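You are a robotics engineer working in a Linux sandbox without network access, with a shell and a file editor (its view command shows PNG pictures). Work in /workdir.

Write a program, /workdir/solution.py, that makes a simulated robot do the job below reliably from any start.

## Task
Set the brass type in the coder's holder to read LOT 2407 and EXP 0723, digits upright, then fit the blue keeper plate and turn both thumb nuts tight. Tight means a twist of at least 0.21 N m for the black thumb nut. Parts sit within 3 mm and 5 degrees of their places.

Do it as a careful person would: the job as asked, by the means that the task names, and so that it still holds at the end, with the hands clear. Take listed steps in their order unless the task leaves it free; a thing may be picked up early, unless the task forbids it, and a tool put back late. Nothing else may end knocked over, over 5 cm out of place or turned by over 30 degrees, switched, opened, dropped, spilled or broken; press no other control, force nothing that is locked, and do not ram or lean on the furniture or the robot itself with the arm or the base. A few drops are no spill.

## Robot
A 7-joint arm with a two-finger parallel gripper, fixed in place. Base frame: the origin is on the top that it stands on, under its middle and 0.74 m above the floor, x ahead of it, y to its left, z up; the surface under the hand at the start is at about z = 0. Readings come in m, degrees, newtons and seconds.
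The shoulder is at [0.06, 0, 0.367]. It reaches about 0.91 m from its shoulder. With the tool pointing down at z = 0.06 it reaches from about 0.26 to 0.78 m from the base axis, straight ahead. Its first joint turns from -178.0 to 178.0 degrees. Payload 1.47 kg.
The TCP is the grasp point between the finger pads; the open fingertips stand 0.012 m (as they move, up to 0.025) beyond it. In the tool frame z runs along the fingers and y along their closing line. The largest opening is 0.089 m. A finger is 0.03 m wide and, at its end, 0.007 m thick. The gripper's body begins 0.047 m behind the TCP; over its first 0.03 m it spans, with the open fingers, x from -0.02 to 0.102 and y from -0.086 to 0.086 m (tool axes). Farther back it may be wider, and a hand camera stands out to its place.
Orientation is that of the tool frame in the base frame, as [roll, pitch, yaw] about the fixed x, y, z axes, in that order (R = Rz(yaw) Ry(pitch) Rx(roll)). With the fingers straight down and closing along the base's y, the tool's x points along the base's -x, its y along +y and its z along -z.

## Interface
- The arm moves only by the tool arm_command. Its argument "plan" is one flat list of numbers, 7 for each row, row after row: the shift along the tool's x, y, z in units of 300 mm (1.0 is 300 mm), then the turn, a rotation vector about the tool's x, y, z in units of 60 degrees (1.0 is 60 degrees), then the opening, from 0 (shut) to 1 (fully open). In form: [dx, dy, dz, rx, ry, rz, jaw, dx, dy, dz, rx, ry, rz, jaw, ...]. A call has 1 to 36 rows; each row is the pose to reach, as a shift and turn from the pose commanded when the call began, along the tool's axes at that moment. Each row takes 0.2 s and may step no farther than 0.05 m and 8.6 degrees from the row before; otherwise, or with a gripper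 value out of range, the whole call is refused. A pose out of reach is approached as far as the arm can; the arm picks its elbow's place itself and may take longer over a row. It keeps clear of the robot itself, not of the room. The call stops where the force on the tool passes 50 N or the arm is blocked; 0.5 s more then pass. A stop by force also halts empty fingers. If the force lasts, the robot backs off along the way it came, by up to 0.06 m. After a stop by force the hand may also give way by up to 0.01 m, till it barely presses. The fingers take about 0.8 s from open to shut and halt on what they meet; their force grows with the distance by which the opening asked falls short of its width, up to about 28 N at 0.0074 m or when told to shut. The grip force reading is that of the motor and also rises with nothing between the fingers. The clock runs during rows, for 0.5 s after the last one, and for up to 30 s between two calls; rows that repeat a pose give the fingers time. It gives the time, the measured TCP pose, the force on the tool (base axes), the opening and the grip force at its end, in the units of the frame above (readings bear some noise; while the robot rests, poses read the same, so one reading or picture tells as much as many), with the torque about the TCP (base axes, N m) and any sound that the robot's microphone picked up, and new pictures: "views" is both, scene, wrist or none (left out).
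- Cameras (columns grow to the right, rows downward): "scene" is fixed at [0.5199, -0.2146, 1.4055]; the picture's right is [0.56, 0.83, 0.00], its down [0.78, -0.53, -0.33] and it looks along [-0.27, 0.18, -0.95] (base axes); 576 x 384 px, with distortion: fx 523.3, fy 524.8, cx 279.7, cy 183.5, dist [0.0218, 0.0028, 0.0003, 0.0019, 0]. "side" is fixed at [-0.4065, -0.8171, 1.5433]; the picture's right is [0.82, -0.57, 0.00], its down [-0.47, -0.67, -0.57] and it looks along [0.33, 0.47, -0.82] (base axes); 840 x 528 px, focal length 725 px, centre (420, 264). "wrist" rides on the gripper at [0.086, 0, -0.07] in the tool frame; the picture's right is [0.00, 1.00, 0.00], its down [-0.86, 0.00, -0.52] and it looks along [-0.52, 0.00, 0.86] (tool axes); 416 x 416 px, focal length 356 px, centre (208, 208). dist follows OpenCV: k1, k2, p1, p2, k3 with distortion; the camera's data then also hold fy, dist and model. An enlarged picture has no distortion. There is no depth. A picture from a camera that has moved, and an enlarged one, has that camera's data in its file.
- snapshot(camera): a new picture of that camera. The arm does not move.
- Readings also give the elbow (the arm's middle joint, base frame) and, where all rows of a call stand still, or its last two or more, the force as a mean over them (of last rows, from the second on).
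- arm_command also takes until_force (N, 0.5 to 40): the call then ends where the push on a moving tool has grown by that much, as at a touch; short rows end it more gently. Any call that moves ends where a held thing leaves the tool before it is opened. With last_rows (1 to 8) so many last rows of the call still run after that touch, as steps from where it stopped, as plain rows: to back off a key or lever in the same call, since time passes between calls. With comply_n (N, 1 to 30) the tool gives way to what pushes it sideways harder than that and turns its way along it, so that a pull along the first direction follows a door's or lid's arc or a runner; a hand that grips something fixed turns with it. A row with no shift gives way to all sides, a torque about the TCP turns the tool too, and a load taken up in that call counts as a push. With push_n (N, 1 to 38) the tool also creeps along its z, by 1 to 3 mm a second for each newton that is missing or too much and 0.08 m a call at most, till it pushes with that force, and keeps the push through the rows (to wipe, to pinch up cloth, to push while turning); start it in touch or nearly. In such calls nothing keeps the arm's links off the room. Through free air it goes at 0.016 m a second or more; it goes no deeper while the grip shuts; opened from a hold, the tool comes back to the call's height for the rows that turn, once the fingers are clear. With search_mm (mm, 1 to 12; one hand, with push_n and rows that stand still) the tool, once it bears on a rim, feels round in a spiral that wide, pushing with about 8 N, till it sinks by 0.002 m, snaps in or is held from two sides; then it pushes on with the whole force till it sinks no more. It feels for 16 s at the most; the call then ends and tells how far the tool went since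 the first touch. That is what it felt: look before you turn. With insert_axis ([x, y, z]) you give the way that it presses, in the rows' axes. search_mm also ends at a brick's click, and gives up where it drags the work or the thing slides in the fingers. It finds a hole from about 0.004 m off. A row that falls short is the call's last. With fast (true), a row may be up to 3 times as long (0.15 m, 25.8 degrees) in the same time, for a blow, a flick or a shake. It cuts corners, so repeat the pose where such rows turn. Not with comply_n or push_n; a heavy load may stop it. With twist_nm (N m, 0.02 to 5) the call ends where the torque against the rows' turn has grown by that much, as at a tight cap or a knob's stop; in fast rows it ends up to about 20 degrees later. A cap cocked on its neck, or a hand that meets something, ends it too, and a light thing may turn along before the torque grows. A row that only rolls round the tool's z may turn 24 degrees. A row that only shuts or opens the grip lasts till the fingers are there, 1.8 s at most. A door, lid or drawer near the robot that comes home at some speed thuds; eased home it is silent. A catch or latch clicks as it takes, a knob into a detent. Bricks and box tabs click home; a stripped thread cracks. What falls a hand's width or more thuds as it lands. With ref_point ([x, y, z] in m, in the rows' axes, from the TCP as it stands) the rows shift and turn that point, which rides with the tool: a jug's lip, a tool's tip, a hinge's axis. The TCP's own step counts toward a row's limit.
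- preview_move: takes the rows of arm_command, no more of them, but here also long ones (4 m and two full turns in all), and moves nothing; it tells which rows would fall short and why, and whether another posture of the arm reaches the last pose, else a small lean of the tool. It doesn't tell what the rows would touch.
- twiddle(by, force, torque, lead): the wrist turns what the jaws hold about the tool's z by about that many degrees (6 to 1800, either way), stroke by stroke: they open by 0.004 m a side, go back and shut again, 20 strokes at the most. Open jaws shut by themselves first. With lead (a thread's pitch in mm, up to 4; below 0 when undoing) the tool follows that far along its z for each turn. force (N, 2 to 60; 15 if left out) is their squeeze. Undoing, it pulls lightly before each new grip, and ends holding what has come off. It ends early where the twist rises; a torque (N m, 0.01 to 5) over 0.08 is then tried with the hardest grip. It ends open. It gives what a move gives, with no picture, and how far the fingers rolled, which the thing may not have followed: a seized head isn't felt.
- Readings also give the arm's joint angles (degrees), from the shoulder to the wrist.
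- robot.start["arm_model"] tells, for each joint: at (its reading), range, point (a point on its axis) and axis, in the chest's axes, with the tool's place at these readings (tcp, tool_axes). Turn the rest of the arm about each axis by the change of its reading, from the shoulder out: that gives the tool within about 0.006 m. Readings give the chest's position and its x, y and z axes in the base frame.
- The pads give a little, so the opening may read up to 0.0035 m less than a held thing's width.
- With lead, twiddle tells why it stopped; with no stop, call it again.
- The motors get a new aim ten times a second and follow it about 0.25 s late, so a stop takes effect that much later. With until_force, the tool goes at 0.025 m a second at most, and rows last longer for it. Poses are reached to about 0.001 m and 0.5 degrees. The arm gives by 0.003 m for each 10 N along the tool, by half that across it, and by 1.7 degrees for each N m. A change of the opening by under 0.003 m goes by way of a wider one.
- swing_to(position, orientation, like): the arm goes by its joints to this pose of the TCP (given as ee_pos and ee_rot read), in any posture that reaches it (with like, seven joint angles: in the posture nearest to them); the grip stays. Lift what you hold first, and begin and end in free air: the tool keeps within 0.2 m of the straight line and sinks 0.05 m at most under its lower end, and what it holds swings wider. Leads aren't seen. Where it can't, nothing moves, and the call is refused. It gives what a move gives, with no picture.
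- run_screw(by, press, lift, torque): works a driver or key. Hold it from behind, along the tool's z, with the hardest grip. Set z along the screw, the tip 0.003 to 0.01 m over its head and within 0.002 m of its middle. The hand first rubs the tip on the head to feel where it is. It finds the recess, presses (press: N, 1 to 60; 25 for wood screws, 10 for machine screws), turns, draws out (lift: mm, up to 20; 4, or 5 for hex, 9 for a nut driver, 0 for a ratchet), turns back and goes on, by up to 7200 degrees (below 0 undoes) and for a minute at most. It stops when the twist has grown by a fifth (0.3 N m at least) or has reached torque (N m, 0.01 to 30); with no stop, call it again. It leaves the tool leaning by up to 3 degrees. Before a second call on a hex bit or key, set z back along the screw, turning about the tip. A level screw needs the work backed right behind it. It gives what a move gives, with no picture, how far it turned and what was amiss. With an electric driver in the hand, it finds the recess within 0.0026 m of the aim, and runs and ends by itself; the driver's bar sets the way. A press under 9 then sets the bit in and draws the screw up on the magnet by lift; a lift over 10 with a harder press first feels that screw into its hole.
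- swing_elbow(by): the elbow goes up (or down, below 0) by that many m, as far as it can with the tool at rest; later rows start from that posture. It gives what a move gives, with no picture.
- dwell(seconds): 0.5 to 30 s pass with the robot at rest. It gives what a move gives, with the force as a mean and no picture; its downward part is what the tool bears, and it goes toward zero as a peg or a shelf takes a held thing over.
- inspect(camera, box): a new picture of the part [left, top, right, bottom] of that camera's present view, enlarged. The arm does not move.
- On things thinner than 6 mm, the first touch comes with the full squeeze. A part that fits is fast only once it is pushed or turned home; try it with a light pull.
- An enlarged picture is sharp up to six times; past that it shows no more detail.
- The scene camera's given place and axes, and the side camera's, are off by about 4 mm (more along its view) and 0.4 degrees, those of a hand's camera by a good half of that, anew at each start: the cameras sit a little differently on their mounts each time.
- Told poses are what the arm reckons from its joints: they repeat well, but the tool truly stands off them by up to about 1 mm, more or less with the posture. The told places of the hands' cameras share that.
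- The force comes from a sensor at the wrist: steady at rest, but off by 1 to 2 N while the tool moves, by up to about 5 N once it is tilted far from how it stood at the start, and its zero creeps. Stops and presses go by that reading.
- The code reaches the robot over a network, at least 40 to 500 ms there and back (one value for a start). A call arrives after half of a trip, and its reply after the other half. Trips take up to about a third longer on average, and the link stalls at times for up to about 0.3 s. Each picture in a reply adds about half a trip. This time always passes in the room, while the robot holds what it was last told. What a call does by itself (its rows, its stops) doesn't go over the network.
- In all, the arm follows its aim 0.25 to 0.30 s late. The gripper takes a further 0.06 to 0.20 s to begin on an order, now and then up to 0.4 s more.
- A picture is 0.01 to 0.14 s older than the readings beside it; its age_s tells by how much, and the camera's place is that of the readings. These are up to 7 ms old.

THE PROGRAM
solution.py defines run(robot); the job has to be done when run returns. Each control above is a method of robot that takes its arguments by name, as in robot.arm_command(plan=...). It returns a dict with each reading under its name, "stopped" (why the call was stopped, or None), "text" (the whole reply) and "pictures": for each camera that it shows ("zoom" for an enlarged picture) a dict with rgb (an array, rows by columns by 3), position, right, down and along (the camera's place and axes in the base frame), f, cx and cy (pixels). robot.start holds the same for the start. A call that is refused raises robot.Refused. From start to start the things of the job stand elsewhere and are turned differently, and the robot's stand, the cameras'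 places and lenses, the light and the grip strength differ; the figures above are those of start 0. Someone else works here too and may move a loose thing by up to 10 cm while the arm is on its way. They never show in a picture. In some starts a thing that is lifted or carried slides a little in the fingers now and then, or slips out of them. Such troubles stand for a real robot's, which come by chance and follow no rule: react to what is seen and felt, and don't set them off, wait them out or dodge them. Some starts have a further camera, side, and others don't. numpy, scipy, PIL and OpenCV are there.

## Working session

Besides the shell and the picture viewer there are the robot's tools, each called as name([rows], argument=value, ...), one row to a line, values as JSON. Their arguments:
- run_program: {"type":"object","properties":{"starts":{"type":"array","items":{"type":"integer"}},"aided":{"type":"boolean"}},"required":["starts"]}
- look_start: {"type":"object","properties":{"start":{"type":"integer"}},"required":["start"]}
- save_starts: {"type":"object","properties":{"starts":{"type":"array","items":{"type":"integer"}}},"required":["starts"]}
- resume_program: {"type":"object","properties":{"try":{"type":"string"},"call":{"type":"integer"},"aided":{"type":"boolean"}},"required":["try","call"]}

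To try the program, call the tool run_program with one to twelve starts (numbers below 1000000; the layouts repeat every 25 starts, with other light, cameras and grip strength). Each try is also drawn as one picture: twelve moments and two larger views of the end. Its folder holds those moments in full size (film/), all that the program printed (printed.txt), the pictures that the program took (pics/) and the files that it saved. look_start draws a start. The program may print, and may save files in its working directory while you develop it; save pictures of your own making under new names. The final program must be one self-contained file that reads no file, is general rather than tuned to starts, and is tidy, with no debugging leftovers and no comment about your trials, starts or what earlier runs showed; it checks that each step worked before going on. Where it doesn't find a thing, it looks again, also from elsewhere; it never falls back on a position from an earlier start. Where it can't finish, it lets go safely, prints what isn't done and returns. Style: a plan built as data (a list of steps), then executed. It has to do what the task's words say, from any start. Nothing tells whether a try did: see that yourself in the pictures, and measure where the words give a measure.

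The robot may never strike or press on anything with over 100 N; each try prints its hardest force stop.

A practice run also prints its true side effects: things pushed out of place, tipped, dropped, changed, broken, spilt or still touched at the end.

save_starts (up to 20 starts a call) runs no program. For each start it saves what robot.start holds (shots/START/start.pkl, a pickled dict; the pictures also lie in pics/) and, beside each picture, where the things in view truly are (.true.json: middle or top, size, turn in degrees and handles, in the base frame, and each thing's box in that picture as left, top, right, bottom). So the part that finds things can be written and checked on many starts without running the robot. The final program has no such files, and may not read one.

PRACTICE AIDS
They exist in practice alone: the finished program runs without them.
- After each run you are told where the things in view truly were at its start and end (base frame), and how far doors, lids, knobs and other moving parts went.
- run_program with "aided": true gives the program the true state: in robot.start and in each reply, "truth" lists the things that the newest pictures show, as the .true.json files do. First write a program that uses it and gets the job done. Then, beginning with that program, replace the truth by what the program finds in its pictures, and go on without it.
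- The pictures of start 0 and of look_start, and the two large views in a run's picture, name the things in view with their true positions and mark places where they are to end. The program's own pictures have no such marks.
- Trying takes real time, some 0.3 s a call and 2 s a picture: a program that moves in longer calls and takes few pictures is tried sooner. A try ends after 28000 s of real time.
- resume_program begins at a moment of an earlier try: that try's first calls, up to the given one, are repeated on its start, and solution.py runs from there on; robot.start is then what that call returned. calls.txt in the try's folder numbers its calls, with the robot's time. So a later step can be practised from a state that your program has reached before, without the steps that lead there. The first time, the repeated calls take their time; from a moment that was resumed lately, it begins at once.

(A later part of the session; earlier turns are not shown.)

```bash
cd /workdir && cat src/a_head.py src/b_geom.py src/c_kin.py src/d_things.py
```

```text
"""Set the type in the carton coder, fit the keeper plate and tighten both thumb nuts.

Everything is found with the wrist camera. Lengths are in metres, angles in degrees,
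and poses are 4 x 4 matrices in the base frame.
"""
import contextlib
import copy
import itertools
from collections import namedtuple
from functools import cache, cached_property

import cv2
import numpy as np
from scipy import ndimage
from scipy.optimize import least_squares
from scipy.spatial.transform import Rotation


# ------------------------------------------------------------------ geometry

UP = np.array([0.0, 0.0, 1.0])
NOTHING = np.zeros((0, 4, 4))


def pose(position=(0, 0, 0), rotation=np.eye(3)):
    result = np.eye(4)
    result[:3, :3], result[:3, 3] = rotation, position
    return result


def turn(axis, degrees):
    return pose(rotation=Rotation.from_euler(axis, degrees, degrees=True).as_matrix())


def shift(x=0.0, y=0.0, z=0.0):
    return pose((x, y, z))


def flat(x, y, z, yaw):
    return shift(x, y, z) @ turn("z", yaw)


def nudge(values):
    """A pose from a shift and a rotation vector in radians."""
    return pose(values[:3], Rotation.from_rotvec(values[3:6]).as_matrix())


def inverse(frame):
    return np.linalg.inv(frame)


def apply(frame, points):
    return np.asarray(points) @ frame[:3, :3].T + frame[:3, 3]


def unit(vectors):
    return vectors / np.maximum(np.linalg.norm(vectors, axis=-1, keepdims=True), 1e-12)


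def compass(degrees):
    """Level directions (x, y)."""
    return np.column_stack([np.cos(np.radians(degrees)), np.sin(np.radians(degrees))])


def yaw_of(frame):
    return np.degrees(np.arctan2(frame[1, 0], frame[0, 0]))


def lean_of(frame):
    return np.degrees(np.arccos(np.clip(frame[..., 2, 2], -1, 1)))


def wrap(degrees):
    return (degrees + 180) % 360 - 180


def apart(a, b):
    """Level distance between two poses."""
    return np.linalg.norm(a[:2, 3] - b[:2, 3])


def difference(a, b):
    """Distance and angle between two poses."""
    step = inverse(a) @ b
    return np.linalg.norm(step[:3, 3]), np.degrees(Rotation.from_matrix(step[:3, :3]).magnitude())


def nudge_toward(frame, other, length):
    """A pose shifted by a length toward another."""
    return pose(length * unit(other[:3, 3] - frame[:3, 3])) @ frame


def box(x, y, z, frame=np.eye(4)):
    """A box from its spans in a frame: its pose, with the half sizes in the last row."""
    spans = np.array([x, y, z], float)
    result = frame @ pose(spans.mean(1))
    result[3, :3] = np.abs(spans[:, 1] - spans[:, 0]) / 2
    return result


def swept(frames, boxes):
    """The boxes at each of the poses."""
    frames, result = np.reshape(frames, (-1, 1, 4, 4)), np.tile(boxes, (len(frames), 1, 1, 1))
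    result[..., :3, :] = frames[..., :3, :3] @ result[..., :3, :]
    result[..., :3, 3] += frames[..., :3, 3]
    return result.reshape(-1, 4, 4)


def moved(frame, boxes):
    return swept([frame], boxes)


def post(radius, z, x=0.0, y=0.0):
    """An upright cylinder, as four crossed boxes."""
    return [box((-0.96 * radius, 0.96 * radius), (-0.4 * radius, 0.4 * radius), z, flat(x, y, 0, yaw))
            for yaw in (0, 45, 90, 135)]


def corners(boxes):
    signs = np.array(list(itertools.product((-1, 1), repeat=3)))
    local = signs * boxes[..., None, 3, :3]
    return local @ np.swapaxes(boxes[..., :3, :3], -1, -2) + boxes[..., None, :3, 3]


def point_gaps(points, boxes):
    """Distance of every point from every box."""
    local = np.einsum("pbi,bij->pbj", points[:, None] - boxes[:, :3, 3], boxes[:, :3, :3])
    return np.linalg.norm(np.maximum(np.abs(local) - boxes[:, 3, :3], 0), axis=-1)


def box_gaps(first, second, enough=0.05):
    """The gap from each of the first boxes to the second set, by separating axes; below 0 they overlap."""
    result = np.full(len(first), enough)
    reach = np.linalg.norm(first[:, 3, :3], axis=1)
    i, j = np.nonzero(point_gaps(first[:, :3, 3], second) - reach[:, None] < enough)
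    a, b = first[i], second[j]
    along_a, along_b = np.swapaxes(a[:, :3, :3], 1, 2), np.swapaxes(b[:, :3, :3], 1, 2)
    crossed = np.cross(along_a[:, :, None], along_b[:, None]).reshape(-1, 9, 3)
    axes = unit(np.concatenate([along_a, along_b, crossed], axis=1))
    gaps = np.abs(np.einsum("nki,ni->nk", axes, a[:, :3, 3] - b[:, :3, 3]))
    for part in (a, b):
        gaps -= np.einsum("nkj,nj->nk", np.abs(axes @ part[:, :3, :3]), part[:, 3, :3])
    gaps[np.linalg.norm(axes, axis=2) < 0.5] = -np.inf
    np.minimum.at(result, i, gaps.max(1))
    return result


def box_gap(first, second, enough=0.05):
    return box_gaps(first, second, enough).min()


def ray_depths(origin, rays, boxes):
    """How far each ray goes, in its own lengths, till it meets one of the boxes."""
    start = np.einsum("bi,bij->bj", origin - boxes[:, :3, 3], boxes[:, :3, :3])[:, None]
    slowness = 1 / (rays @ boxes[:, :3, :3] + 1e-12)
    middle, spread = -start * slowness, boxes[:, None, 3, :3] * np.abs(slowness)
    enter, leave = (middle - spread).max(2), (middle + spread).min(2)
    return np.where((enter < leave) & (enter > 0), enter, np.inf).min(0, initial=np.inf)


def grown(boxes, by):
    result = np.array(boxes, float)
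    result[..., 3, :3] += by
    return result

# ------------------------------------------------------------------ the robot's shape

FULL_OPENING = 0.089
FINGER_HALF_WIDTH = 0.015
STAND = np.array([box((-0.142, 0.142), (-0.137, 0.217), (0.068, 0.101)),
                  box((-0.135, -0.07), (0.135, 0.2), (0.1, 1.4))] + post(0.117, (0.0, 0.07)))
COLUMN = np.array(post(0.065, (0.1, 0.42), x=0.06))


def fingertip(opening):
    """How far the fingertips stand beyond the TCP; the fingers swing on 55 mm links."""
    return np.sqrt(0.055 ** 2 - (opening / 2 - 0.009) ** 2) - 0.0301


def hand_boxes(opening):
    """The gripper and its camera in the tool frame; the first two boxes are the fingertips."""
    tip, half, wide = fingertip(opening), opening / 2, FINGER_HALF_WIDTH
    sides = [((-wide, wide), (half, half + 0.0068), (tip - 0.018, tip)),
             ((-wide, wide), (half, half + 0.012), (tip - 0.04, tip - 0.018)),
             ((-0.017, 0.017), (half, half + 0.024), (tip - 0.055, tip - 0.037)),
             ((-0.017, 0.017), (0.0, 0.053 + 0.38 * opening), (-0.1, tip - 0.054))]
    fingers = [box(x, np.multiply(y, side), z) for x, y, z in sides for side in (-1, 1)]
    return np.array(fingers + [box((-0.024, 0.024), (-0.052, 0.052), (-0.09, -0.05)),
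                               box((-0.04, 0.04), (-0.058, 0.058), (-0.175, -0.085)),
                               box((-0.058, -0.03), (-0.02, 0.02), (-0.125, -0.082)),
                               box((0.03, 0.1), (-0.006, 0.006), (-0.125, -0.08)),
                               box((0.072, 0.11), (-0.015, 0.015), (-0.102, -0.06))])


class Kinematics:
    """The arm's joints, from the model that the robot gives at the start."""

    def __init__(self, start):
        model, chest = start["arm_model"], np.array(start["chest position"])
        self.points = np.array(model["point"]) + chest
        self.axes = unit(np.array(model["axis"]))
        self.given = np.array(model["at"])
        self.low, self.high = np.array(model["range"]).T
        self.tool = pose(np.array(model["tcp"]) + chest,
                         Rotation.from_matrix(np.array(model["tool_axes"]).T).as_matrix())
        self.crosses = np.cross(np.eye(3)[None], self.axes[:, None])
        self.hub, self.shoulder = self.points[0, :2], self.points[1]

    def forward(self, joints):
        """Tool poses, joint points and joint axes for rows of joint angles."""
        angles = np.radians(np.atleast_2d(joints) - self.given)[..., None, None]
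        frame = np.tile(np.eye(4), (len(angles), 1, 1))
        step, points, axes = frame.copy(), [], []
        for i, cross in enumerate(self.crosses):
            points.append(frame[:, :3, :3] @ self.points[i] + frame[:, :3, 3])
            axes.append(frame[:, :3, :3] @ self.axes[i])
            step[:, :3, :3] = np.eye(3) + np.sin(angles[:, i]) * cross + (1 - np.cos(angles[:, i])) * (cross @ cross)
            step[:, :3, 3] = self.points[i] - step[:, :3, :3] @ self.points[i]
            frame = frame @ step
        return frame @ self.tool, np.stack(points, 1), np.stack(axes, 1)

    def solve(self, targets, seeds, rounds=15, stiff=None):
        """Joint angles for the targets near the seeds, and which of them are good.

        stiff names, for each seed, a joint that is to move as little as it can.
        """
        joints = np.array(seeds, float)
        give = np.ones_like(joints)
        if stiff is not None:
            give[np.arange(len(joints)), stiff] = 0.002
        for _ in range(rounds):
            tools, points, axes = self.forward(joints)
            twist = Rotation.from_matrix(targets[..., :3, :3] @ np.swapaxes(tools[:, :3, :3], 1, 2)).as_rotvec()
            error = np.hstack([targets[..., :3, 3] - tools[:, :3, 3], 0.3 * twist])
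            slopes = np.concatenate([np.cross(axes, tools[:, None, :3, 3] - points), 0.3 * axes], axis=2)
            eased = slopes * give[..., None]
            normal = np.swapaxes(slopes, 1, 2) @ eased + (2e-5 + 0.05 * (error ** 2).sum(1))[:, None, None] * np.eye(6)
            step = (eased @ np.linalg.solve(normal, error[..., None]))[..., 0]
            joints += np.degrees(step / np.maximum(1, np.abs(step).max(1, keepdims=True) / 0.4))
            joints[:, 1::2] = np.clip(joints[:, 1::2], [self.low[1] + 4, 32, self.low[5] + 8], self.high[1::2] - 5)
        joints[:, ::2] = wrap(joints[:, ::2])
        inside = (joints[:, ::2] > self.low[::2] + 5) & (joints[:, ::2] < self.high[::2] - 5)
        return joints, (np.linalg.norm(error, axis=1) < 3e-4) & inside.all(1)

    def postures(self, targets):
        """For each target, the postures with the elbow up that reach it, the plainest first.

        Close to its own base the arm can only work with the wrist turned aside or over.
        """
        targets = np.asarray(targets)
        shapes = [(2, [0, 15, swivel, 120, 0, 40, 0]) for swivel in (0, 20, -20)]
        shapes += [(4, [0, 20, -side * swivel, 150, -side * wrist, -15, 0])
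                   for swivel, wrist in ((40, 140), (20, 110)) for side in (1, -1)]
        stiff, seeds = (np.array(part * len(targets)) for part in zip(*shapes))
        seeds, goals = seeds.astype(float), np.repeat(targets, len(shapes), axis=0)
        wrists = goals[:, :2, 3] - 0.2 * goals[:, :2, 2] - self.hub
        seeds[:, 0] = np.degrees(np.arctan2(wrists[:, 1], wrists[:, 0])) - 0.7 * seeds[:, 2]
        roll = np.swapaxes(self.forward(seeds)[0][:, :3, :3], 1, 2) @ goals[:, :3, :3]
        seeds[:, 6] = np.degrees(np.arctan2(roll[:, 1, 0] - roll[:, 0, 1], roll[:, 0, 0] + roll[:, 1, 1]))
        joints, good = self.solve(goals, seeds, 25, stiff)
        good &= (np.abs(joints[:, 0]) < 135) & (np.abs(joints[:, 2]) < 115) & (joints[:, 1] > -40)
        good &= (stiff == 2) | (np.linalg.norm(wrists, axis=1) < 0.3)
        return [group[ok] for group, ok in zip(joints.reshape(len(targets), -1, 7), good.reshape(len(targets), -1))]

    def balls(self, joints):
        """Tool poses, and balls (middles, radii) round the elbow, the forearm and the wrist."""
        tools, points, axes = self.forward(joints)
        elbow, wrist, across, hand = points[:, 3], points[:, 5], axes[:, 5], tools[:, :3, 2]
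        flange = tools[:, :3, 3] - 0.15 * hand
        middles = [points[:, 2] - 0.13 * axes[:, 2], points[:, 2], elbow, wrist - 0.27 * axes[:, 4],
                   wrist - 0.18 * axes[:, 4] - 0.02 * across, wrist - 0.08 * axes[:, 4] - 0.065 * across, wrist - 0.05 * across,
                   wrist, flange - 0.1 * hand, flange - 0.05 * hand]
        radii = np.array([0.07, 0.085, 0.115, 0.085, 0.065, 0.06, 0.06, 0.06, 0.06, 0.052])
        return tools, np.stack(middles, 1), radii


# ------------------------------------------------------------------ the things of the job
# Each thing's frame lies in the middle of its underside, with x along the text.

WORK_RADIUS = 1.05
BLOCK_TOP, POCKET_FLOOR, POCKET_PITCH, ROW_OFFSET = 0.030, 0.014, 0.018, 0.024
STUD_OFFSET, STUD_TOP, THREAD_PITCH = 0.072, 0.0445, 0.00125
TYPE_HEIGHT, PLATE_THICKNESS, NUT_HEIGHT = 0.036, 0.006, 0.020
SHEET = turn("x", 63)
POCKETS = [shift((place - 1.5) * POCKET_PITCH, side * ROW_OFFSET, POCKET_FLOOR)
           for side in (1, -1) for place in range(4)]
BENCH = np.array([box((-2, 2), (-2, 2), (-0.5, 0))])

SHAPES = {
    "type": [box((-0.007, 0.007), (-0.01, 0.01), (0, 0.016)),
             box((-0.007, 0.007), (-0.007, 0.007), (0.016, TYPE_HEIGHT))],
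    "nut": post(0.015, (0.006, NUT_HEIGHT)) + post(0.009, (0, 0.006)),
    "plate": [box((-0.088, 0.088), (-0.04, 0.04), (0, PLATE_THICKNESS)),
              box((-0.024, 0.024), (-0.006, 0.006), (PLATE_THICKNESS, 0.04))],
    "holder": [box((-0.14, 0.14), (-0.065, 0.065), (0, 0.006)), box((-0.09, 0.09), (-0.042, 0.042), (0, BLOCK_TOP))]
    + [box((-0.004, 0.004), (-0.004, 0.004), (0, STUD_TOP), shift(x)) for x in (-STUD_OFFSET, STUD_OFFSET)]
    + [box((-0.006, 0.006), (-0.006, 0.006), (0, 0.012), shift(x, y)) for x in (-0.13, 0.13) for y in (-0.055, 0.055)],
    "tray": [box((-0.108, 0.108), (-0.088, 0.088), (0, 0.004))]
    + [box((-0.108, 0.108), (0.081, 0.088), (0, 0.014), turn("z", yaw)) for yaw in (0, 180)]
    + [box((0.101, 0.108), (-0.088, 0.088), (0, 0.014), turn("z", yaw)) for yaw in (0, 180)],
    "leaflet": [box((-0.212, 0.212), (0, 0.196), (0, 0.002)), box((-0.217, 0.217), (0, 0.319), (-0.01, 0.007), SHEET),
                box((-0.14, 0.14), (0, 0.313), (-0.126, 0), SHEET)],
    "wall": [box((-2, 2), (0.379, 0.7), (0, 2))],
    "clutter": [box((-0.022, 0.022), (-0.022, 0.022), (0, TYPE_HEIGHT))],
}
LEAFLET_PRINT = np.array([box((-0.213, 0.213), (0.025, 0.313), (-0.004, 0.002), SHEET),
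                          box((-0.13, 0.13), (0.025, 0.313), (-0.12, 0), SHEET)])
BASE_BOXES = {"holder": 2, "tray": 1, "plate": 1, "leaflet": 1}
RESTS = {"type": [np.eye(4), turn("x", 180), turn("y", 90), turn("y", -90), turn("x", 96), turn("x", -96)],
         "nut": [np.eye(4), turn("x", 180), turn("y", 90), turn("y", 45)], "plate": [np.eye(4)]}
SAME_WAYS = {"type": [np.eye(4)], "plate": [np.eye(4), turn("z", 180)],
             "nut": [turn("z", yaw) for yaw in range(0, 360, 20)]}


class Thing:
    """Something on the bench. One that is not sure has been seen, but not how it lies."""

    def __init__(self, kind, frame, digit=None, sure=True):
        self.kind, self.frame, self.digit, self.sure = kind, frame, digit, sure
        self.placed = False

    @property
    def boxes(self):
        return moved(self.frame, SHAPES[self.kind if self.sure else "clutter"])

    @property
    def middle(self):
        return corners(self.boxes).mean((0, 1))

    @property
    def radius(self):
        return np.linalg.norm(corners(self.boxes)[..., :2] - self.middle[:2], axis=-1).max()

    def ways(self, frame):
        """The poses in which the thing would lie just as at the given one."""
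        return [frame @ way for way in SAME_WAYS[self.kind]]


Grasp = namedtuple("Grasp", "tool width cost")
Faces = namedtuple("Faces", "middle width across along")

# Pairs of faces to pinch, with y from one to the other. The first pair serves to seat the thing.
FACES = {
    "type": [Faces(shift(z=0.028), 0.014, (-0.007, 0.007), (-0.01, 0.008)),
             Faces(flat(0, 0, 0.022, 90), 0.014, (-0.007, 0.007), (-0.012, 0.014)),
             Faces(shift(z=0.008), 0.02, (-0.007, 0.007), (-0.008, 0.008)),
             Faces(shift(z=0.018) @ turn("x", 90), TYPE_HEIGHT, (-0.007, 0.007), (-0.007, 0.007))],
    "plate": [Faces(shift(z=0.03), 0.012, (-0.015, 0.015), (-0.01, 0.01)),
              Faces(flat(0, 0, 0.03, 90), 0.048, (-0.006, 0.006), (-0.01, 0.01))],
    "nut": [Faces(shift(z=0.013), 0.03, (-0.003, 0.003), (-0.006, 0.006))],
}


def hand_gaps(tools, opening, obstacles, count=4):
    """The gap between the first boxes of the hand and the obstacles, for each pose of the tool."""
    return box_gaps(swept(tools, hand_boxes(opening)[:count]), obstacles, 0.005).reshape(-1, count).min(1)


def grasps(kind, faces, tilts, acrosses, depths, cover=0.4):
    """Ways to pinch a pair of faces so that the pads cover enough of them, with the share left bare as cost."""
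    points = [(a, 0, b) for a in np.linspace(*faces.across, 9) for b in np.linspace(*faces.along, 9)]
    tip, found = fingertip(faces.width), []
    for side, tilt in itertools.product((0, 180) if len(SAME_WAYS[kind]) == 1 else (0,), tilts):
        lean = turn("z", side) @ turn("x", 180) @ turn("y", tilt)
        x, _, z = apply(inverse(lean), points).T
        for across, depth in itertools.product(acrosses, depths):
            covered = np.mean((np.abs(x + across) < FINGER_HALF_WIDTH) & (z < depth))
            if covered >= cover:
                found.append(Grasp(faces.middle @ lean @ shift(-across, 0, depth - tip), faces.width, 1 - covered))
    gaps = hand_gaps([grasp.tool for grasp in found], faces.width + 0.005, np.array(SHAPES[kind]))
    return [grasp for grasp, gap in zip(found, gaps) if gap > 0.0018]


@cache
def seating_grasps(kind):
    """The grasps with which a thing may be put into its seat, best first."""
    tilts, *offsets = {"type": (range(-10, 31, 10), (-0.0075, 0, 0.0075), (0.007, 0.004, 0.001)),
                       "plate": (range(-20, 41, 10), (0,), (0.007, 0.003, 0.0)),
                       "nut": ((0,), (0,), (0.005, 0.002, 0.0))}[kind]
    found = [grasp._replace(cost=grasp.cost + abs(tilt) / 40 + (tilt < 0) / 4)
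             for tilt in tilts for grasp in grasps(kind, FACES[kind][0], [tilt], *offsets)]
    return sorted(found, key=lambda grasp: grasp.cost)


@cache
def all_grasps(kind):
    """The grasps with which a thing may be moved or turned over."""
    offsets = np.linspace(-0.0125, 0.0125, 11), np.linspace(-0.0025, 0.008, 8)
    return [grasp for faces in FACES[kind] for grasp in grasps(kind, faces, range(-180, 180, 10), *offsets, cover=0.25)]
```

```bash
cd /workdir && cat src/e_picture.py src/f_patterns.py
```

```text
# ------------------------------------------------------------------ pictures

class Picture:
    """A picture of the wrist camera, with the boxes that stood in its way."""

    def __init__(self, data, tool, mount, screens):
        self.rgb = data["rgb"].astype(np.float32)
        self.focal, self.middle = data["f"], np.array([data["cx"], data["cy"]])
        self.size = np.array(self.rgb.shape[1::-1])
        self.tool, self.mount, self.screens = tool, mount, screens

    @property
    def frame(self):
        return self.tool @ self.mount

    @property
    def eye(self):
        return self.frame[:3, 3]

    @cached_property
    def grey(self):
        return self.rgb.mean(2)

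    @cached_property
    def pale(self):
        """High on paper and low on brass, however brightly that shines."""
        return self.rgb[..., 2] - self.rgb[..., 0]

    @cached_property
    def blue(self):
        red, _, blue = cv2.split(self.rgb)
        return (blue - red) / (blue + red + 20)

    @cached_property
    def red(self):
        red, green, blue = cv2.split(cv2.GaussianBlur(self.rgb, (0, 0), 0.8))
        return (red - green - np.maximum(green - blue, 0)) / (red + 15)

    @cached_property
    def clear(self):
        """Which pixels nothing hides."""
        pixels = 4 * np.indices(self.size[::-1] // 4)[::-1].reshape(2, -1).T + 2
        free = np.isinf(ray_depths(self.eye, self.rays(pixels), grown(self.screens, 0.003)))
        free = ndimage.binary_erosion(free.reshape(self.size[::-1] // 4), border_value=1)
        return cv2.resize(free.astype(np.uint8), tuple(self.size), interpolation=cv2.INTER_NEAREST) > 0

    def behind(self, boxes):
        """The same picture with further boxes in its way."""
        result = copy.copy(self)
        result.screens = np.concatenate([self.screens, boxes])
        vars(result).pop("clear", None)
        return result

    def project(self, points):
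        local = apply(inverse(self.frame), points)
        return self.middle + self.focal * local[..., :2] / np.maximum(local[..., 2:], 1e-3)

    def rays(self, pixels):
        slopes = (pixels - self.middle) / self.focal
        return np.concatenate([slopes, np.ones_like(slopes[..., :1])], axis=-1) @ self.frame[:3, :3].T

    def on_plane(self, pixels, point, normal=UP):
        rays = self.rays(np.asarray(pixels, float))
        return self.eye + rays * ((point - self.eye) @ normal / (rays @ normal))[..., None]

    def scale(self, point):
        """Pixels per metre at a point."""
        return self.focal / ((point - self.eye) @ self.frame[:3, 2])

    def shows(self, points, border=0.0, also=()):
        points = np.atleast_2d(points)
        pixels = self.project(points)
        screens = np.concatenate([self.screens, np.reshape(also, (-1, 4, 4))])
        inside = ((pixels > border) & (pixels < self.size - border)).all(1)
        return inside & (ray_depths(self.eye, points - self.eye, screens) > 0.995)


def sample(image, pixels):
    """Values of an image at rows of pixels; outside it they are not numbers."""
    places = np.clip(pixels - 0.5, -9, 9999).astype(np.float32)
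    return np.vstack([cv2.remap(image, places[i:i + 30000], None, cv2.INTER_LINEAR, borderValue=np.nan)
                      for i in range(0, len(places), 30000)])


def blurred(image, sigma):
    return cv2.GaussianBlur(image, (0, 0), sigma)


def likeness(rows, wanted):
    """Correlation of each row with the wanted values, and the share of the row that is known."""
    known = np.isfinite(rows)
    count = known.sum(1) + 1e-9
    rows = np.where(known, rows, 0)
    mean, wanted_mean = rows.sum(1) / count, known @ wanted / count
    spread = ((rows ** 2).sum(1) / count - mean ** 2) * (known @ wanted ** 2 / count - wanted_mean ** 2)
    return (rows @ wanted / count - mean * wanted_mean) / np.sqrt(np.maximum(spread, 1e-9)), count / len(wanted)


def blobs(mask):
    """The pixels of each connected patch of a mask."""
    labels, _ = ndimage.label(mask, np.ones((3, 3)))
    return [np.stack(where[::-1], 1) + 0.5 for where in ndimage.value_indices(labels, ignore_value=0).values()]


# ------------------------------------------------------------------ fitting edges

def rectangle(x, y, z, width, length, rise, count=6):
    """Edge points with their normals; the picture rises outward (1) or inward (-1) there."""
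    spread = np.linspace(-0.36, 0.36, count)
    return np.array([row for side in (-1, 1) for t in spread for row in
                     ((x + side * width / 2, y + t * length, z, side * rise, 0, 0),
                      (x + t * width, y + side * length / 2, z, 0, side * rise, 0))])


def circle(x, y, z, radius, rise, count=24):
    return np.array([(x + radius * np.cos(a), y + radius * np.sin(a), z, rise * np.cos(a), rise * np.sin(a), 0)
                     for a in np.linspace(0, 2 * np.pi, count, endpoint=False)])


def trace(picture, image, edges, frame, reach, hiding):
    """Where the edges show: which of them were found, their pixels and the ways across them."""
    points, normals = apply(frame, edges[:, :3]), edges[:, 3:] @ frame[:3, :3].T
    pixels = picture.project(points)
    across = unit(picture.project(points + 1e-4 * np.cross(normals, frame[:3, 2])) - pixels)[:, ::-1] * (1, -1)
    span = ((picture.project(points + reach * normals) - pixels) * across).sum(1)
    step = across * (np.sign(span) * np.maximum(np.abs(span), 2.5) / 12)[:, None]
    profile = sample(image, pixels[:, None] + np.arange(-16, 17)[:, None] * step[:, None])
    slope = ndimage.gaussian_filter1d(profile, 1.0, axis=1, order=1)[:, 3:-3]
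    seen = np.isfinite(slope).all(1) & picture.shows(points, also=hiding)
    slope = np.nan_to_num(slope)
    peak = np.clip(slope.argmax(1), 1, 25)
    before, top, after = (slope[np.arange(len(peak)), peak + k] for k in (-1, 0, 1))
    offset = peak - 13 + np.clip(0.5 * (before - after) / (before - 2 * top + after - 1e-9), -1, 1)
    found = seen & (top >= np.maximum(before, after)) & (top > 0)
    if found.any():
        found &= top > 0.2 * np.median(top[found])
    return found, pixels + offset[:, None] * step, across, seen


def fit_edges(pictures, feature, edges, frame, leeway, reaches, hiding=(), mount_leeway=()):
    """The pose that lays the edges on the pictures, and the share of them that agree with it.

    leeway is the doubt about the first guess, along and about its axes. With mount_leeway
    the camera's place on the hand is fitted too.
    """
    images = [blurred(getattr(picture, feature), 0.8) for picture in pictures]
    mounts = [picture.mount for picture in pictures]
    doubt = np.concatenate([leeway, mount_leeway]).reshape(-1, 6) * np.repeat([1, np.pi / 180], 3)

    def placed(values):
        steps = values.reshape(-1, 6) * doubt
        if len(steps) > 1:
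            for picture, mount in zip(pictures, mounts):
                picture.mount = mount @ nudge(steps[1])
        return frame @ nudge(steps[0])

    def misses(values):
        points = apply(placed(values), edges[:, :3])
        return np.concatenate([((picture.project(points) - pixels) * across).sum(1)[found]
                               for picture, (found, pixels, across, _) in zip(pictures, traces)])

    values = np.zeros(doubt.size)
    for reach in reaches:
        current = placed(values)
        traces = [trace(picture, image, edges, current, reach, hiding) for picture, image in zip(pictures, images)]
        slack = max(0.7, 0.25 * reach * max(picture.scale(current[:3, 3]) for picture in pictures))
        weight = slack * np.sqrt(30 / len(edges))
        values = least_squares(lambda v: np.append(weight * np.arcsinh(misses(v) / slack), v), values, max_nfev=15).x
    agreeing = (np.abs(misses(values)) < 1.5 * slack).sum()
    return placed(values), agreeing / max(sum(seen.sum() for *_, seen in traces), len(edges) / 4)

# ------------------------------------------------------------------ finding the large things

Pattern = namedtuple("Pattern", "feature points values anchor yaws")


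def pattern(feature, area, ground, patches, anchor, yaws, frame):
    """Points spread evenly over an area, each with the value of the last patch that covers it."""
    count = 610
    spread = np.stack([(np.arange(count) * 377 % count + 0.5) / count, (np.arange(count) + 0.5) / count], 1)
    low, high = np.array(area).T
    points = low + spread * (high - low)
    values = np.full(count, float(ground))
    for x, y, value in patches:
        values[(points[:, 0] > x[0]) & (points[:, 0] < x[1]) & (points[:, 1] > y[0]) & (points[:, 1] < y[1])] = value
    order = np.random.default_rng(0).permutation(count)
    points = apply(frame, np.pad(points, ((0, 0), (0, 1))))
    return Pattern(feature, points[order], values[order], apply(frame, (*anchor, 0)), np.arange(0, yaws, 10))


HOLDER_PATTERN = pattern("grey", ((-0.1, 0.1), (-0.05, 0.05)), 1.0,
                         [((-0.09, 0.09), (-0.042, 0.042), 0.65), ((-0.035, 0.035), (0.0135, 0.0345), 0.15),
                          ((-0.035, 0.035), (-0.0345, -0.0135), 0.15)], (0, ROW_OFFSET), 360, shift(z=BLOCK_TOP))
PLATE_PATTERN = pattern("blue", ((-0.1, 0.1), (-0.052, 0.052)), 0.0,
                        [((-0.088, 0.088), (-0.04, 0.04), 1.0), ((-0.035, 0.035), (0.0165, 0.0315), 0.3),
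                         ((-0.035, 0.035), (-0.0315, -0.0165), 0.3)], (0, 0), 180, shift(z=PLATE_THICKNESS))
TRAY_PATTERN = pattern("blue", ((-0.13, 0.13), (-0.11, 0.11)), 0.0,
                       [((-0.1075, 0.1075), (-0.0875, 0.0875), 1.0)], (0, 0), 180, shift(z=0.012))
LEAFLET_PATTERN = pattern("blue", ((-0.12, 0.205), (0.02, 0.24)), 0.0,
                          [((0.055, 0.195), (0.034, 0.1), 0.25), ((0.081, 0.168), (0.047, 0.089), 1.0),
                           ((-0.064, -0.024), (0.072, 0.101), 0.8), ((-0.024, 0.014), (0.064, 0.094), 0.8),
                           ((0.124, 0.174), (0.2, 0.221), 1.0)], (0.125, 0.068), 360, SHEET)


def dark_mask(picture):
    return (picture.grey < 0.45 * np.median(picture.grey[picture.clear])) & picture.clear


def blue_mask(picture):
    return (picture.blue > np.percentile(picture.blue[picture.clear], 25) + 0.2) & picture.clear


def pattern_scores(picture, image, shape, places, count):
    """How well the pattern matches with its anchor at each place (x, y, yaw)."""
    x, y, z = (shape.points[:count] - shape.anchor * (1, 1, 0)).T
    cos, sin = np.cos(np.radians(places[:, 2:])), np.sin(np.radians(places[:, 2:]))
    points = np.stack(np.broadcast_arrays(places[:, :1] + cos * x - sin * y, places[:, 1:2] + sin * x + cos * y, z), -1)
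    match, share = likeness(sample(image, picture.project(points)), shape.values[:count])
    return np.where(share > 0.55, match * share ** 0.25, -1)


def locate(pictures, shape, level=0.0, plausible=lambda frame: True):
    """The best place of a pattern in the pictures: how well it matches, its pose, and the picture."""
    shape = shape._replace(points=shape.points + level * UP, anchor=shape.anchor + level * UP)
    steps = np.array(list(itertools.product((-1, 0, 1), repeat=3))) * (0.004, 0.004, 3.0)
    best = (-1.0, None, None)
    for picture in pictures:
        mask = dark_mask(picture) if shape.feature == "grey" else blue_mask(picture)
        spots = picture.on_plane(np.argwhere(mask)[:, ::-1] + 0.5, shape.anchor)[:, :2]
        spots = np.unique(np.round(spots[np.linalg.norm(spots, axis=1) < WORK_RADIUS] / 0.01), axis=0) * 0.01
        if not len(spots):
            continue
        feature = getattr(picture, shape.feature)
        rough, sharp = (np.where(picture.clear, blurred(feature, s), np.nan).astype(np.float32) for s in (2.0, 0.8))
        places = np.column_stack([np.repeat(spots, len(shape.yaws), 0), np.tile(shape.yaws, len(spots))])
        scores = pattern_scores(picture, rough, shape, places, 60)
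        places = places[np.argsort(-scores)[:400]]
        for place in places[np.argsort(-pattern_scores(picture, rough, shape, places, None))[:4]]:
            for size in (1, 1, 1, 0.5, 0.5, 0.5, 0.25, 0.25, 0.12):
                scores = pattern_scores(picture, sharp, shape, place + size * steps, None)
                place = place + size * steps[scores.argmax()]
            frame = flat(*place[:2], level, place[2]) @ shift(*-shape.anchor[:2])
            if scores.max() > best[0] and plausible(frame):
                best = (scores.max(), frame, picture)
    return best
```

```bash
cd /workdir && cat src/g_small.py src/h_arm.py
```

```text
# ------------------------------------------------------------------ reading and measuring

FONT = """
    ........... ........... ........... ........... ........... ........... ........... ........... ........... ...........
    ...-+++-... .....+#+... ...++#++... ..-+##+-... ...-#####.. .+######+.. ...-+++-... .+#######+. ...-+++-... ...-++++...
    ..######+.. ...-+###... ..######+.. .-######+.. ...-#####.. .+#######.. ..+#####+.. .########+. .-######+.. ..+######..
    .+#######.. ..+#####... .-#######-. .+#######.. ...+#####.. .+#######.. .-#######-. .+#######+. .+#######.. .-#######+.
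    .###+-###-. ..+#####... .+##+.###+. .###+-###-. ...##+###.. .+##-...... .+##+.+##-. .....-###-. .###+-###-. .-###-+##+.
    .###-.###+. ..+-+###... .###+.+###. .###-.###-. ..-##-###.. .+##-...... .###-.+##-. .....+###.. .###-.###-. .+###.-###.
    .###-.###+. ....+##+... .###+.+###. ......###-. ..+##-###.. .+##+###-.. .###-...... .....###+.. .###-.###-. .+##+.-###.
    .###-.###+. ....+##+... .+++-.###+. ....+####.. ..##+-###.. .+#######.. .###----... ....-###-.. .+#######.. .+###.-###.
    .###-.###+. ....+##+... .....-###-. ....+###-.. ..##+-###.. .+##+-###-. .#######+.. ....+##+... ..######-.. .+###-+###.
    .###-.###+. ....+##+... .....+###.. ....+####.. .-##--###.. .+++-.###-. .########-. ....###-... .+#######.. .-########.
    .###-.###+. ....+##+... ....+###-.. .....-###-. .+##.-###.. ......###+. .###+-###+. ...+###.... .###-.###-. ..+#######.
    .###-.###+. ....+##+... ...-###-... .---..###-. .##+.-###.. .---..###+. .###-.###+. ...###+.... .###-.###-. ...----###.
    .###-.###+. ....+##+... ...###+.... .###..###+. -###-+###-. .###-.###+. .###-.+##+. ...###-.... .###-.+##-. ......-###.
    .###-.###+. ....+##+... ..+###..... .###..###-. -#########. .###-.###+. .###-.###+. ..-###-.... .###-.###-. .-##+.-###.
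    .###+-###-. ....+##+... .-###-..... .###--###-. -#########. .###+-###-. .+##+-###-. ..+###..... .###+-###-. .-##+.+##+.
    .+#######-. ....+##+... .+#######+. .+#######.. .....-###.. .########.. .+#######-. ..####..... .+#######.. .-#######-.
    ..######+.. ....+##+... .########+. .-######-.. .....-###.. .-######+.. ..######+.. ..###+..... ..######-.. ..+#####+..
    ...-+++-... ....+##+... .+#######+. ..-+##+-... .....-###.. ..-+##+-... ...++++-... ..###+..... ...++++-... ...-+++-...
    ........... ........... ........... ........... ........... ........... ........... ........... ........... ...........
"""
GLYPHS = np.array([".-+#".index(c) for c in "".join(FONT.split())], float).reshape(19, 10, 11).swapaxes(0, 1)
GLYPH_POINTS = 0.0005 * np.array([(column - 5, 11.1 - row, 0) for row in range(19) for column in range(11)])
LABEL_SIDE, BAR_OFFSET = 0.01208, 0.0049
FRONT_LABEL = shift(0, -0.007, 0.027) @ turn("x", 90)
LABEL_EDGES = np.vstack([rectangle(0, 0, 0, LABEL_SIDE, LABEL_SIDE, -1, 10),
                         rectangle(0, -BAR_OFFSET, 0, 0.0087, 0.0012, 1, 4)[1::2]])
FOOT_EDGES = rectangle(0, 0, 0.0002, 0.0136, 0.0196, 1, 12)
POCKET_EDGES = np.vstack([rectangle(*pocket[:2, 3], BLOCK_TOP, 0.0152, 0.0212, 1, 4) for pocket in POCKETS])
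PLATE_EDGES = np.vstack([rectangle(0, 0, PLATE_THICKNESS, 0.176, 0.08, -1, 20)]
                        + [rectangle(0, y, PLATE_THICKNESS, 0.07, 0.0155, 1) for y in (-ROW_OFFSET, ROW_OFFSET)]
                        + [circle(x, 0, PLATE_THICKNESS, 0.00475, 1, 10) for x in (-STUD_OFFSET, STUD_OFFSET)])
NUT_HOLE_EDGES = circle(0, 0, NUT_HEIGHT, 0.00435, 1, 32)
NUT_RIM_EDGES = circle(0, 0, NUT_HEIGHT, 0.01375, 1, 64)


def digit_match(picture, label):
    """The digit that a label at this pose shows, and how well it matches; the paper beside it tells the shading."""
    grids = np.array([GLYPH_POINTS * size + (x, y, 0) for size in (0.95, 1.0)
                      for x, y in itertools.product((-0.0002, 0, 0.0002), repeat=2)])
    margins = [grids * (0, 1, 0) + (x, 0, 0) for x in (-0.004, 0.004)]
    grey, left, right = (sample(picture.grey, picture.project(apply(label, points))) for points in [grids] + margins)
    ink = -grey / (1 + left + (right - left) * (0.5 + grids[..., 0] / 0.008))
    if np.isnan(ink).any():
        return None, -1.0
    matches = np.array([likeness(ink, glyph.ravel())[0].max() for glyph in GLYPHS])
    return str(matches.argmax()), matches.max()


def read_labels(picture, point, normals, leeway):
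    """Type whose top label shows, near a plane through the point: (digit, pose) for each.

    The red bar under a digit gives the label's place and its way up.
    """
    found = []
    for patch in blobs(picture.red > 0.09):
        red = picture.red[tuple(patch.astype(int).T[::-1])]
        bar, guesses = patch[red > red.max() / 2], []
        for normal in normals if len(bar) >= 10 else ():
            spread = picture.on_plane(bar, point, normal)
            middle = spread.mean(0)
            sizes, axes = np.linalg.svd(spread - middle, full_matrices=False)[1:]
            if 0.006 < sizes[0] * np.sqrt(12 / len(bar)) < 0.012 and sizes[1] < 0.45 * sizes[0]:
                guesses += [pose(middle, np.column_stack([along, np.cross(normal, along), normal])) @ shift(y=BAR_OFFSET)
                            for along in (axes[0], -axes[0])]
        for guess in sorted(guesses, key=lambda label: -digit_match(picture, label)[1])[:2]:
            label, share = fit_edges([picture], "pale", LABEL_EDGES, guess, leeway, (0.0008, 0.0005, 0.0003))
            digit, match = digit_match(picture, label)
            if share > 0.75 and match > 0.83:
                found.append((digit, label @ shift(z=-TYPE_HEIGHT)))
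                break
    return found


def label_poses(pictures, point):
    """The poses of a leaning piece of type that would put its top or its front label where several pictures show one."""
    normals = [UP] + [(turn("z", yaw) @ turn("x", 35))[:3, 2] for yaw in range(0, 360, 45)]
    for picture in pictures:
        for _, frame in read_labels(picture, point, normals, (0.003, 0.003, 0.03, 20, 20, 10)):
            label, share = fit_edges(pictures, "pale", LABEL_EDGES, frame @ shift(z=TYPE_HEIGHT),
                                     (0.004, 0.004, 0.01, 20, 20, 10), (0.003, 0.0015, 0.0008, 0.0004))
            if share > 0.7:
                yield from (label @ shift(z=-TYPE_HEIGHT), label @ inverse(FRONT_LABEL))


def turned_away(picture, edges, frame):
    """Which edges have the wall below them turned away from the camera."""
    outward = edges[:, 3:] @ frame[:3, :3].T
    return (unit(apply(frame, edges[:, :3]) - picture.eye) * outward).sum(1)


def fit_type(picture, frame, leeway, hiding):
    """The label and the near edge of the foot together tell how a piece of type leans."""
    edges = np.vstack([LABEL_EDGES + (0, 0, TYPE_HEIGHT, 0, 0, 0), FOOT_EDGES[turned_away(picture, FOOT_EDGES, frame) < -0.15]])
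    return fit_edges([picture], "pale", edges, frame, leeway, (0.0012, 0.0006, 0.0003), hiding)[0]


def fit_plate(picture, frame, leeway, reaches, hiding=NOTHING):
    """The plate's blue outline runs along its lower edge wherever a wall shows."""
    edges = PLATE_EDGES.copy()
    edges[turned_away(picture, edges, frame) > 0, 2] = 0
    hiding = np.concatenate([hiding, moved(frame, grown(SHAPES["plate"][1:], 0.001))])
    return fit_edges([picture], "blue", edges, frame, leeway, reaches, hiding)


def fit_nut(picture, frame, leeway):
    """The pose of a nut that has its black face up, from the hole and the far side of the rim."""
    def rings(frames, radii):
        points = np.vstack([circle(0, 0, NUT_HEIGHT, radius, 1, 12)[:, :3] for radius in radii])
        return sample(blurred(picture.grey, 2), picture.project(np.array([apply(frame, points) for frame in frames])))

    tries = [frame @ shift(x, y) for x, y in itertools.product(np.arange(-0.012, 0.0125, 0.001), repeat=2)]
    frame = tries[likeness(rings(tries, (0.002, 0.0033, 0.0056, 0.008)), np.repeat([0.0, 1.0], 24))[0].argmax()]
    frame, _ = fit_edges([picture], "grey", NUT_HOLE_EDGES, frame, leeway, (0.0015, 0.0006))
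    edges = np.vstack([NUT_HOLE_EDGES, NUT_RIM_EDGES[turned_away(picture, NUT_RIM_EDGES, frame) > 0.55]])
    frame, share = fit_edges([picture], "grey", edges, frame, leeway, (0.001, 0.0005, 0.0003))
    inner, outer = np.median(rings([frame], (0.0065, 0.0115)).reshape(2, -1), axis=1)
    return frame, share if 0.75 * outer < inner < 1.3 * outer else 0.0


def filled(picture, image, width):
    """The image with its low patches filled in, up to a width on the bench."""
    pixels = int(width * picture.scale(picture.on_plane(picture.size / 2, 0 * UP))) | 1
    return cv2.morphologyEx(image, cv2.MORPH_CLOSE, np.ones((pixels, pixels), np.uint8))


def brass_mask(picture):
    """Pixels that are warmer than their surroundings."""
    blue = blurred(picture.blue, 0.8)
    return (blue < filled(picture, blue, 0.03) - 0.1) & picture.clear


def black_mask(picture):
    """Pixels that are much darker than their surroundings and have no colour."""
    grey = blurred(picture.grey, 0.8)
    ground = filled(picture, -filled(picture, -grey, 0.018), 0.05)
    return (grey < 0.6 * ground) & (np.abs(blurred(picture.blue, 1.5) - 0.12) < 0.16) & picture.clear


def spots(picture, kind):
    """Places in a picture where there may be a piece of type or a nut."""
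    if kind == "type":
        mask = brass_mask(picture)
        warm = blurred(picture.blue, 0.6) < np.percentile(picture.blue[picture.clear], 20) - 0.05
        mask = ndimage.binary_propagation(mask & warm, mask=mask)
    else:
        mask = ndimage.binary_opening(black_mask(picture), np.ones((3, 3)))
    least, most = (0.00003, 0.003) if kind == "type" else (0.00025, 0.002)
    places = [(picture.on_plane(blob.mean(0), 0.018 * UP), len(blob)) for blob in blobs(mask)]
    return [place for place, area in places if least < area / picture.scale(place) ** 2 < most]


def resting(kind, rest, place, level):
    """The pose of a thing that rests on a level, with its middle at a place (x, y, yaw)."""
    points = corners(moved(rest, SHAPES[kind])).reshape(-1, 3)
    middle = (points.min(0) + points.max(0)) / 2
    return flat(*place[:2], level - points[:, 2].min(), place[2]) @ shift(*-middle[:2]) @ rest


class Outline:
    """What some pictures show of the brass of a piece of type, or the black of a nut, round a place."""

    PARTS = {"type": (SHAPES["type"], [box((-0.006, 0.006), (-0.006, 0.006), (0.035, TYPE_HEIGHT + 0.0002)),
                                       box((-0.006, 0.006), (-0.0072, -0.006), (0.021, 0.033))]),
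             "nut": (SHAPES["nut"][:4] + post(0.0043, (-0.0002, 0.001)), SHAPES["nut"][4:])}
    LEANS = {"type": [turn(axis, angle) for axis in "xy" for angle in (-125, -55, 55, 125)],
             "nut": [turn("y", angle) for angle in (20, 120, 150)]}
    STEPS = np.diag([0.002, 0.002, 0.002, 0.14, 0.14, 0.14])
    LEVEL_STEPS = STEPS[[0, 1, 5]]

    def __init__(self, pictures, kind, near):
        self.kind, self.views = kind, []
        grid = np.stack(np.meshgrid(*[np.linspace(-1, 1, 56)] * 2), -1).reshape(-1, 2)
        for picture in pictures:
            centre, radius = picture.project(near), 0.036 * picture.scale(near)
            mask, telling = np.zeros(picture.grey.shape, np.float32), picture.clear
            found = (brass_mask if kind == "type" else black_mask)(picture)
            if kind == "type":
                warm = blurred(picture.blue, 0.8) < -0.03
                found, telling = found & warm, telling & ~ndimage.binary_opening(found & ~warm, np.ones((5, 5)))
            for blob in blobs(found):
                where = tuple(blob.astype(int).T[::-1])
                real = kind != "type" or np.percentile(picture.blue[where], 5) < -0.12
                if real and np.linalg.norm(blob - centre, axis=1).min() < radius / 2:
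                    mask[where] = picture.red[where] < 0.2
            pixels = centre + radius * grid
            seen = sample(np.where(telling, blurred(mask, radius / 56), np.float32("nan")), pixels[None])[0]
            known = np.isfinite(seen)
            self.views.append((picture, pixels[known], picture.rays(pixels[known]), seen[known]))
        self.seen = np.concatenate([seen for *_, seen in self.views])

    def drawn(self, frame):
        """What the pictures would show of the thing at a pose."""
        body, bright = (moved(frame, part) for part in self.PARTS[self.kind])
        return np.concatenate([ray_depths(picture.eye, rays, body) < ray_depths(picture.eye, rays, bright)
                               for picture, _, rays, _ in self.views])

    def overlap(self, frame):
        drawn = self.drawn(frame)
        return self.seen[drawn].sum() / max(np.maximum(self.seen, drawn).sum(), 1)

    def refine(self, frame, steps):
        """The pose near the given one that fits best, and its overlap."""
        best = self.overlap(frame)
        for size in (1, 1, 1, 0.5, 0.5, 0.25, 0.25):
            for step in np.vstack([steps, -steps]):
                middle = pose(Thing(self.kind, frame).middle)
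                other = middle @ nudge(size * step) @ inverse(middle) @ frame
                best, frame = max((best, frame), (self.overlap(other), other), key=lambda pair: pair[0])
        return frame, best

    def fit(self, level, may_lean=False):
        """Of all the ways that the thing may rest on a level, the one that fits best, and its overlap."""
        if self.seen.sum() < 20:
            return None, 0.0
        ground = np.vstack([picture.on_plane(pixels, (level + 0.01) * UP) for picture, pixels, *_ in self.views])
        centre = np.average(ground, axis=0, weights=self.seen)

        def best_of(rests):
            frames = [resting(self.kind, rest, (*centre[:2], yaw), level) for rest in rests for yaw in range(0, 360, 20)]
            frames = [pose(centre - np.average(ground, axis=0, weights=self.drawn(frame) + 1e-6)) @ frame for frame in frames]
            frames.sort(key=self.overlap, reverse=True)
            return max((self.refine(frame, self.LEVEL_STEPS) for frame in frames[:8]), key=lambda result: result[1])

        results = [best_of(RESTS[self.kind])]
        if may_lean:
            leaning = [self.refine(frame, self.STEPS) for frame, _ in (results[0], best_of(self.LEANS[self.kind]))]
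            results += [(frame, overlap - 0.04) for frame, overlap in leaning]
        return max(results, key=lambda result: result[1])

# ------------------------------------------------------------------ moving the arm

class Setback(Exception):
    """Something did not work out; the step may be tried again."""


class Refusal(Setback):
    """The robot would not carry out a call."""


class Arm:
    """The robot's controls, in terms of poses, with its latest readings."""

    def __init__(self, robot):
        self.robot = robot
        self.model = Kinematics(robot.start)
        self.note(robot.start)
        self.opening = min(self.width, FULL_OPENING)
        camera = robot.start["pictures"]["wrist"]
        axes = Rotation.from_matrix(np.column_stack([camera["right"], camera["down"], camera["along"]]))
        self.mount = inverse(self.tool) @ pose(camera["position"], axes.as_matrix())
        self.lens = Picture(camera, self.tool, self.mount, None)

    def note(self, reply):
        self.tool = pose(reply["ee_pos"], Rotation.from_euler("xyz", reply["ee_rot"], degrees=True).as_matrix())
        self.joints, self.width = np.array(reply["joint angles"]), reply["gripper_width"]
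        self.twist = reply["torque"][2]
        return reply

    def call(self, control, **arguments):
        try:
            reply = self.note(getattr(self.robot, control)(**arguments))
        except self.robot.Refused as refusal:
            raise Refusal(f"{control} was refused: {refusal}") from refusal
        if "left the tool" in (reply["stopped"] or ""):
            raise Setback("the held thing slipped out of the fingers")
        return reply

    def rows(self, steps, **options):
        """Run rows given as poses in the tool's present axes."""
        plan = [[*step[:3, 3] / 0.3, *Rotation.from_matrix(step[:3, :3]).as_rotvec(degrees=True) / 60,
                 self.opening / FULL_OPENING] for step in steps]
        return self.call("arm_command", plan=np.ravel(plan).tolist(), **options)

    def slide(self, goal, stride=0.02, share=1.0, **options):
        """Go straight toward a pose; tells whether nothing stopped the move."""
        step = inverse(self.tool) @ goal
        values = share * np.append(step[:3, 3], Rotation.from_matrix(step[:3, :3]).as_rotvec())
        count = np.ceil(max(np.linalg.norm(values[:3]) / stride, np.linalg.norm(values[3:]) / 0.12))
        count = int(np.clip(count, 1, 36))
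        return not self.rows([nudge(values * (k + 1) / count) for k in range(count)], **options)["stopped"]

    def downward(self, force):
        """The options that make a move press straight down with a force."""
        return {"push_n": force, "insert_axis": (-self.tool[2, :3]).tolist()}

    def settle(self, goal, point=(0, 0, 0)):
        """Correct the pose till a point that rides with the tool stands right over its goal."""
        for _ in range(5):
            miss = apply(goal, point) - apply(self.tool, point)
            if np.linalg.norm(miss[:2]) < 0.0005 and abs(miss[2]) < 0.001 and difference(goal, self.tool)[1] < 0.6:
                return
            self.slide(goal, share=0.6)

    def swing(self, goal, joints):
        orientation = Rotation.from_matrix(goal[:3, :3]).as_euler("xyz", degrees=True)
        reply = self.call("swing_to", position=goal[:3, 3].tolist(), orientation=orientation.tolist(), like=joints.tolist())
        return not reply["stopped"]

    def grip(self, opening):
        self.opening = min(opening, FULL_OPENING)
        self.rows([np.eye(4)])

    def shoot(self, screens, point=None, span=None):
        """A picture of the wrist camera, enlarged to about span round a point if one is given."""
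        screens = np.concatenate([moved(self.tool, hand_boxes(self.width)[:9]), screens])
        if point is None:
            return Picture(self.robot.snapshot(camera="wrist")["pictures"]["wrist"], self.tool, self.mount, screens)
        view = self.view_from(self.tool)
        half = np.clip(span * view.scale(point) / 2, view.size.min() / 12, view.size.min() / 2)
        middle = np.clip(view.project(point), half, view.size - half)
        reply = self.robot.inspect(camera="wrist", box=np.round([*(middle - half), *(middle + half)]).astype(int).tolist())
        return Picture(reply["pictures"]["zoom"], self.tool, self.mount, screens)

    def view_from(self, tool, screens=BENCH):
        """The camera as it would stand at a pose of the tool."""
        self.lens.tool, self.lens.mount, self.lens.screens = tool, self.mount, screens
        return self.lens
```

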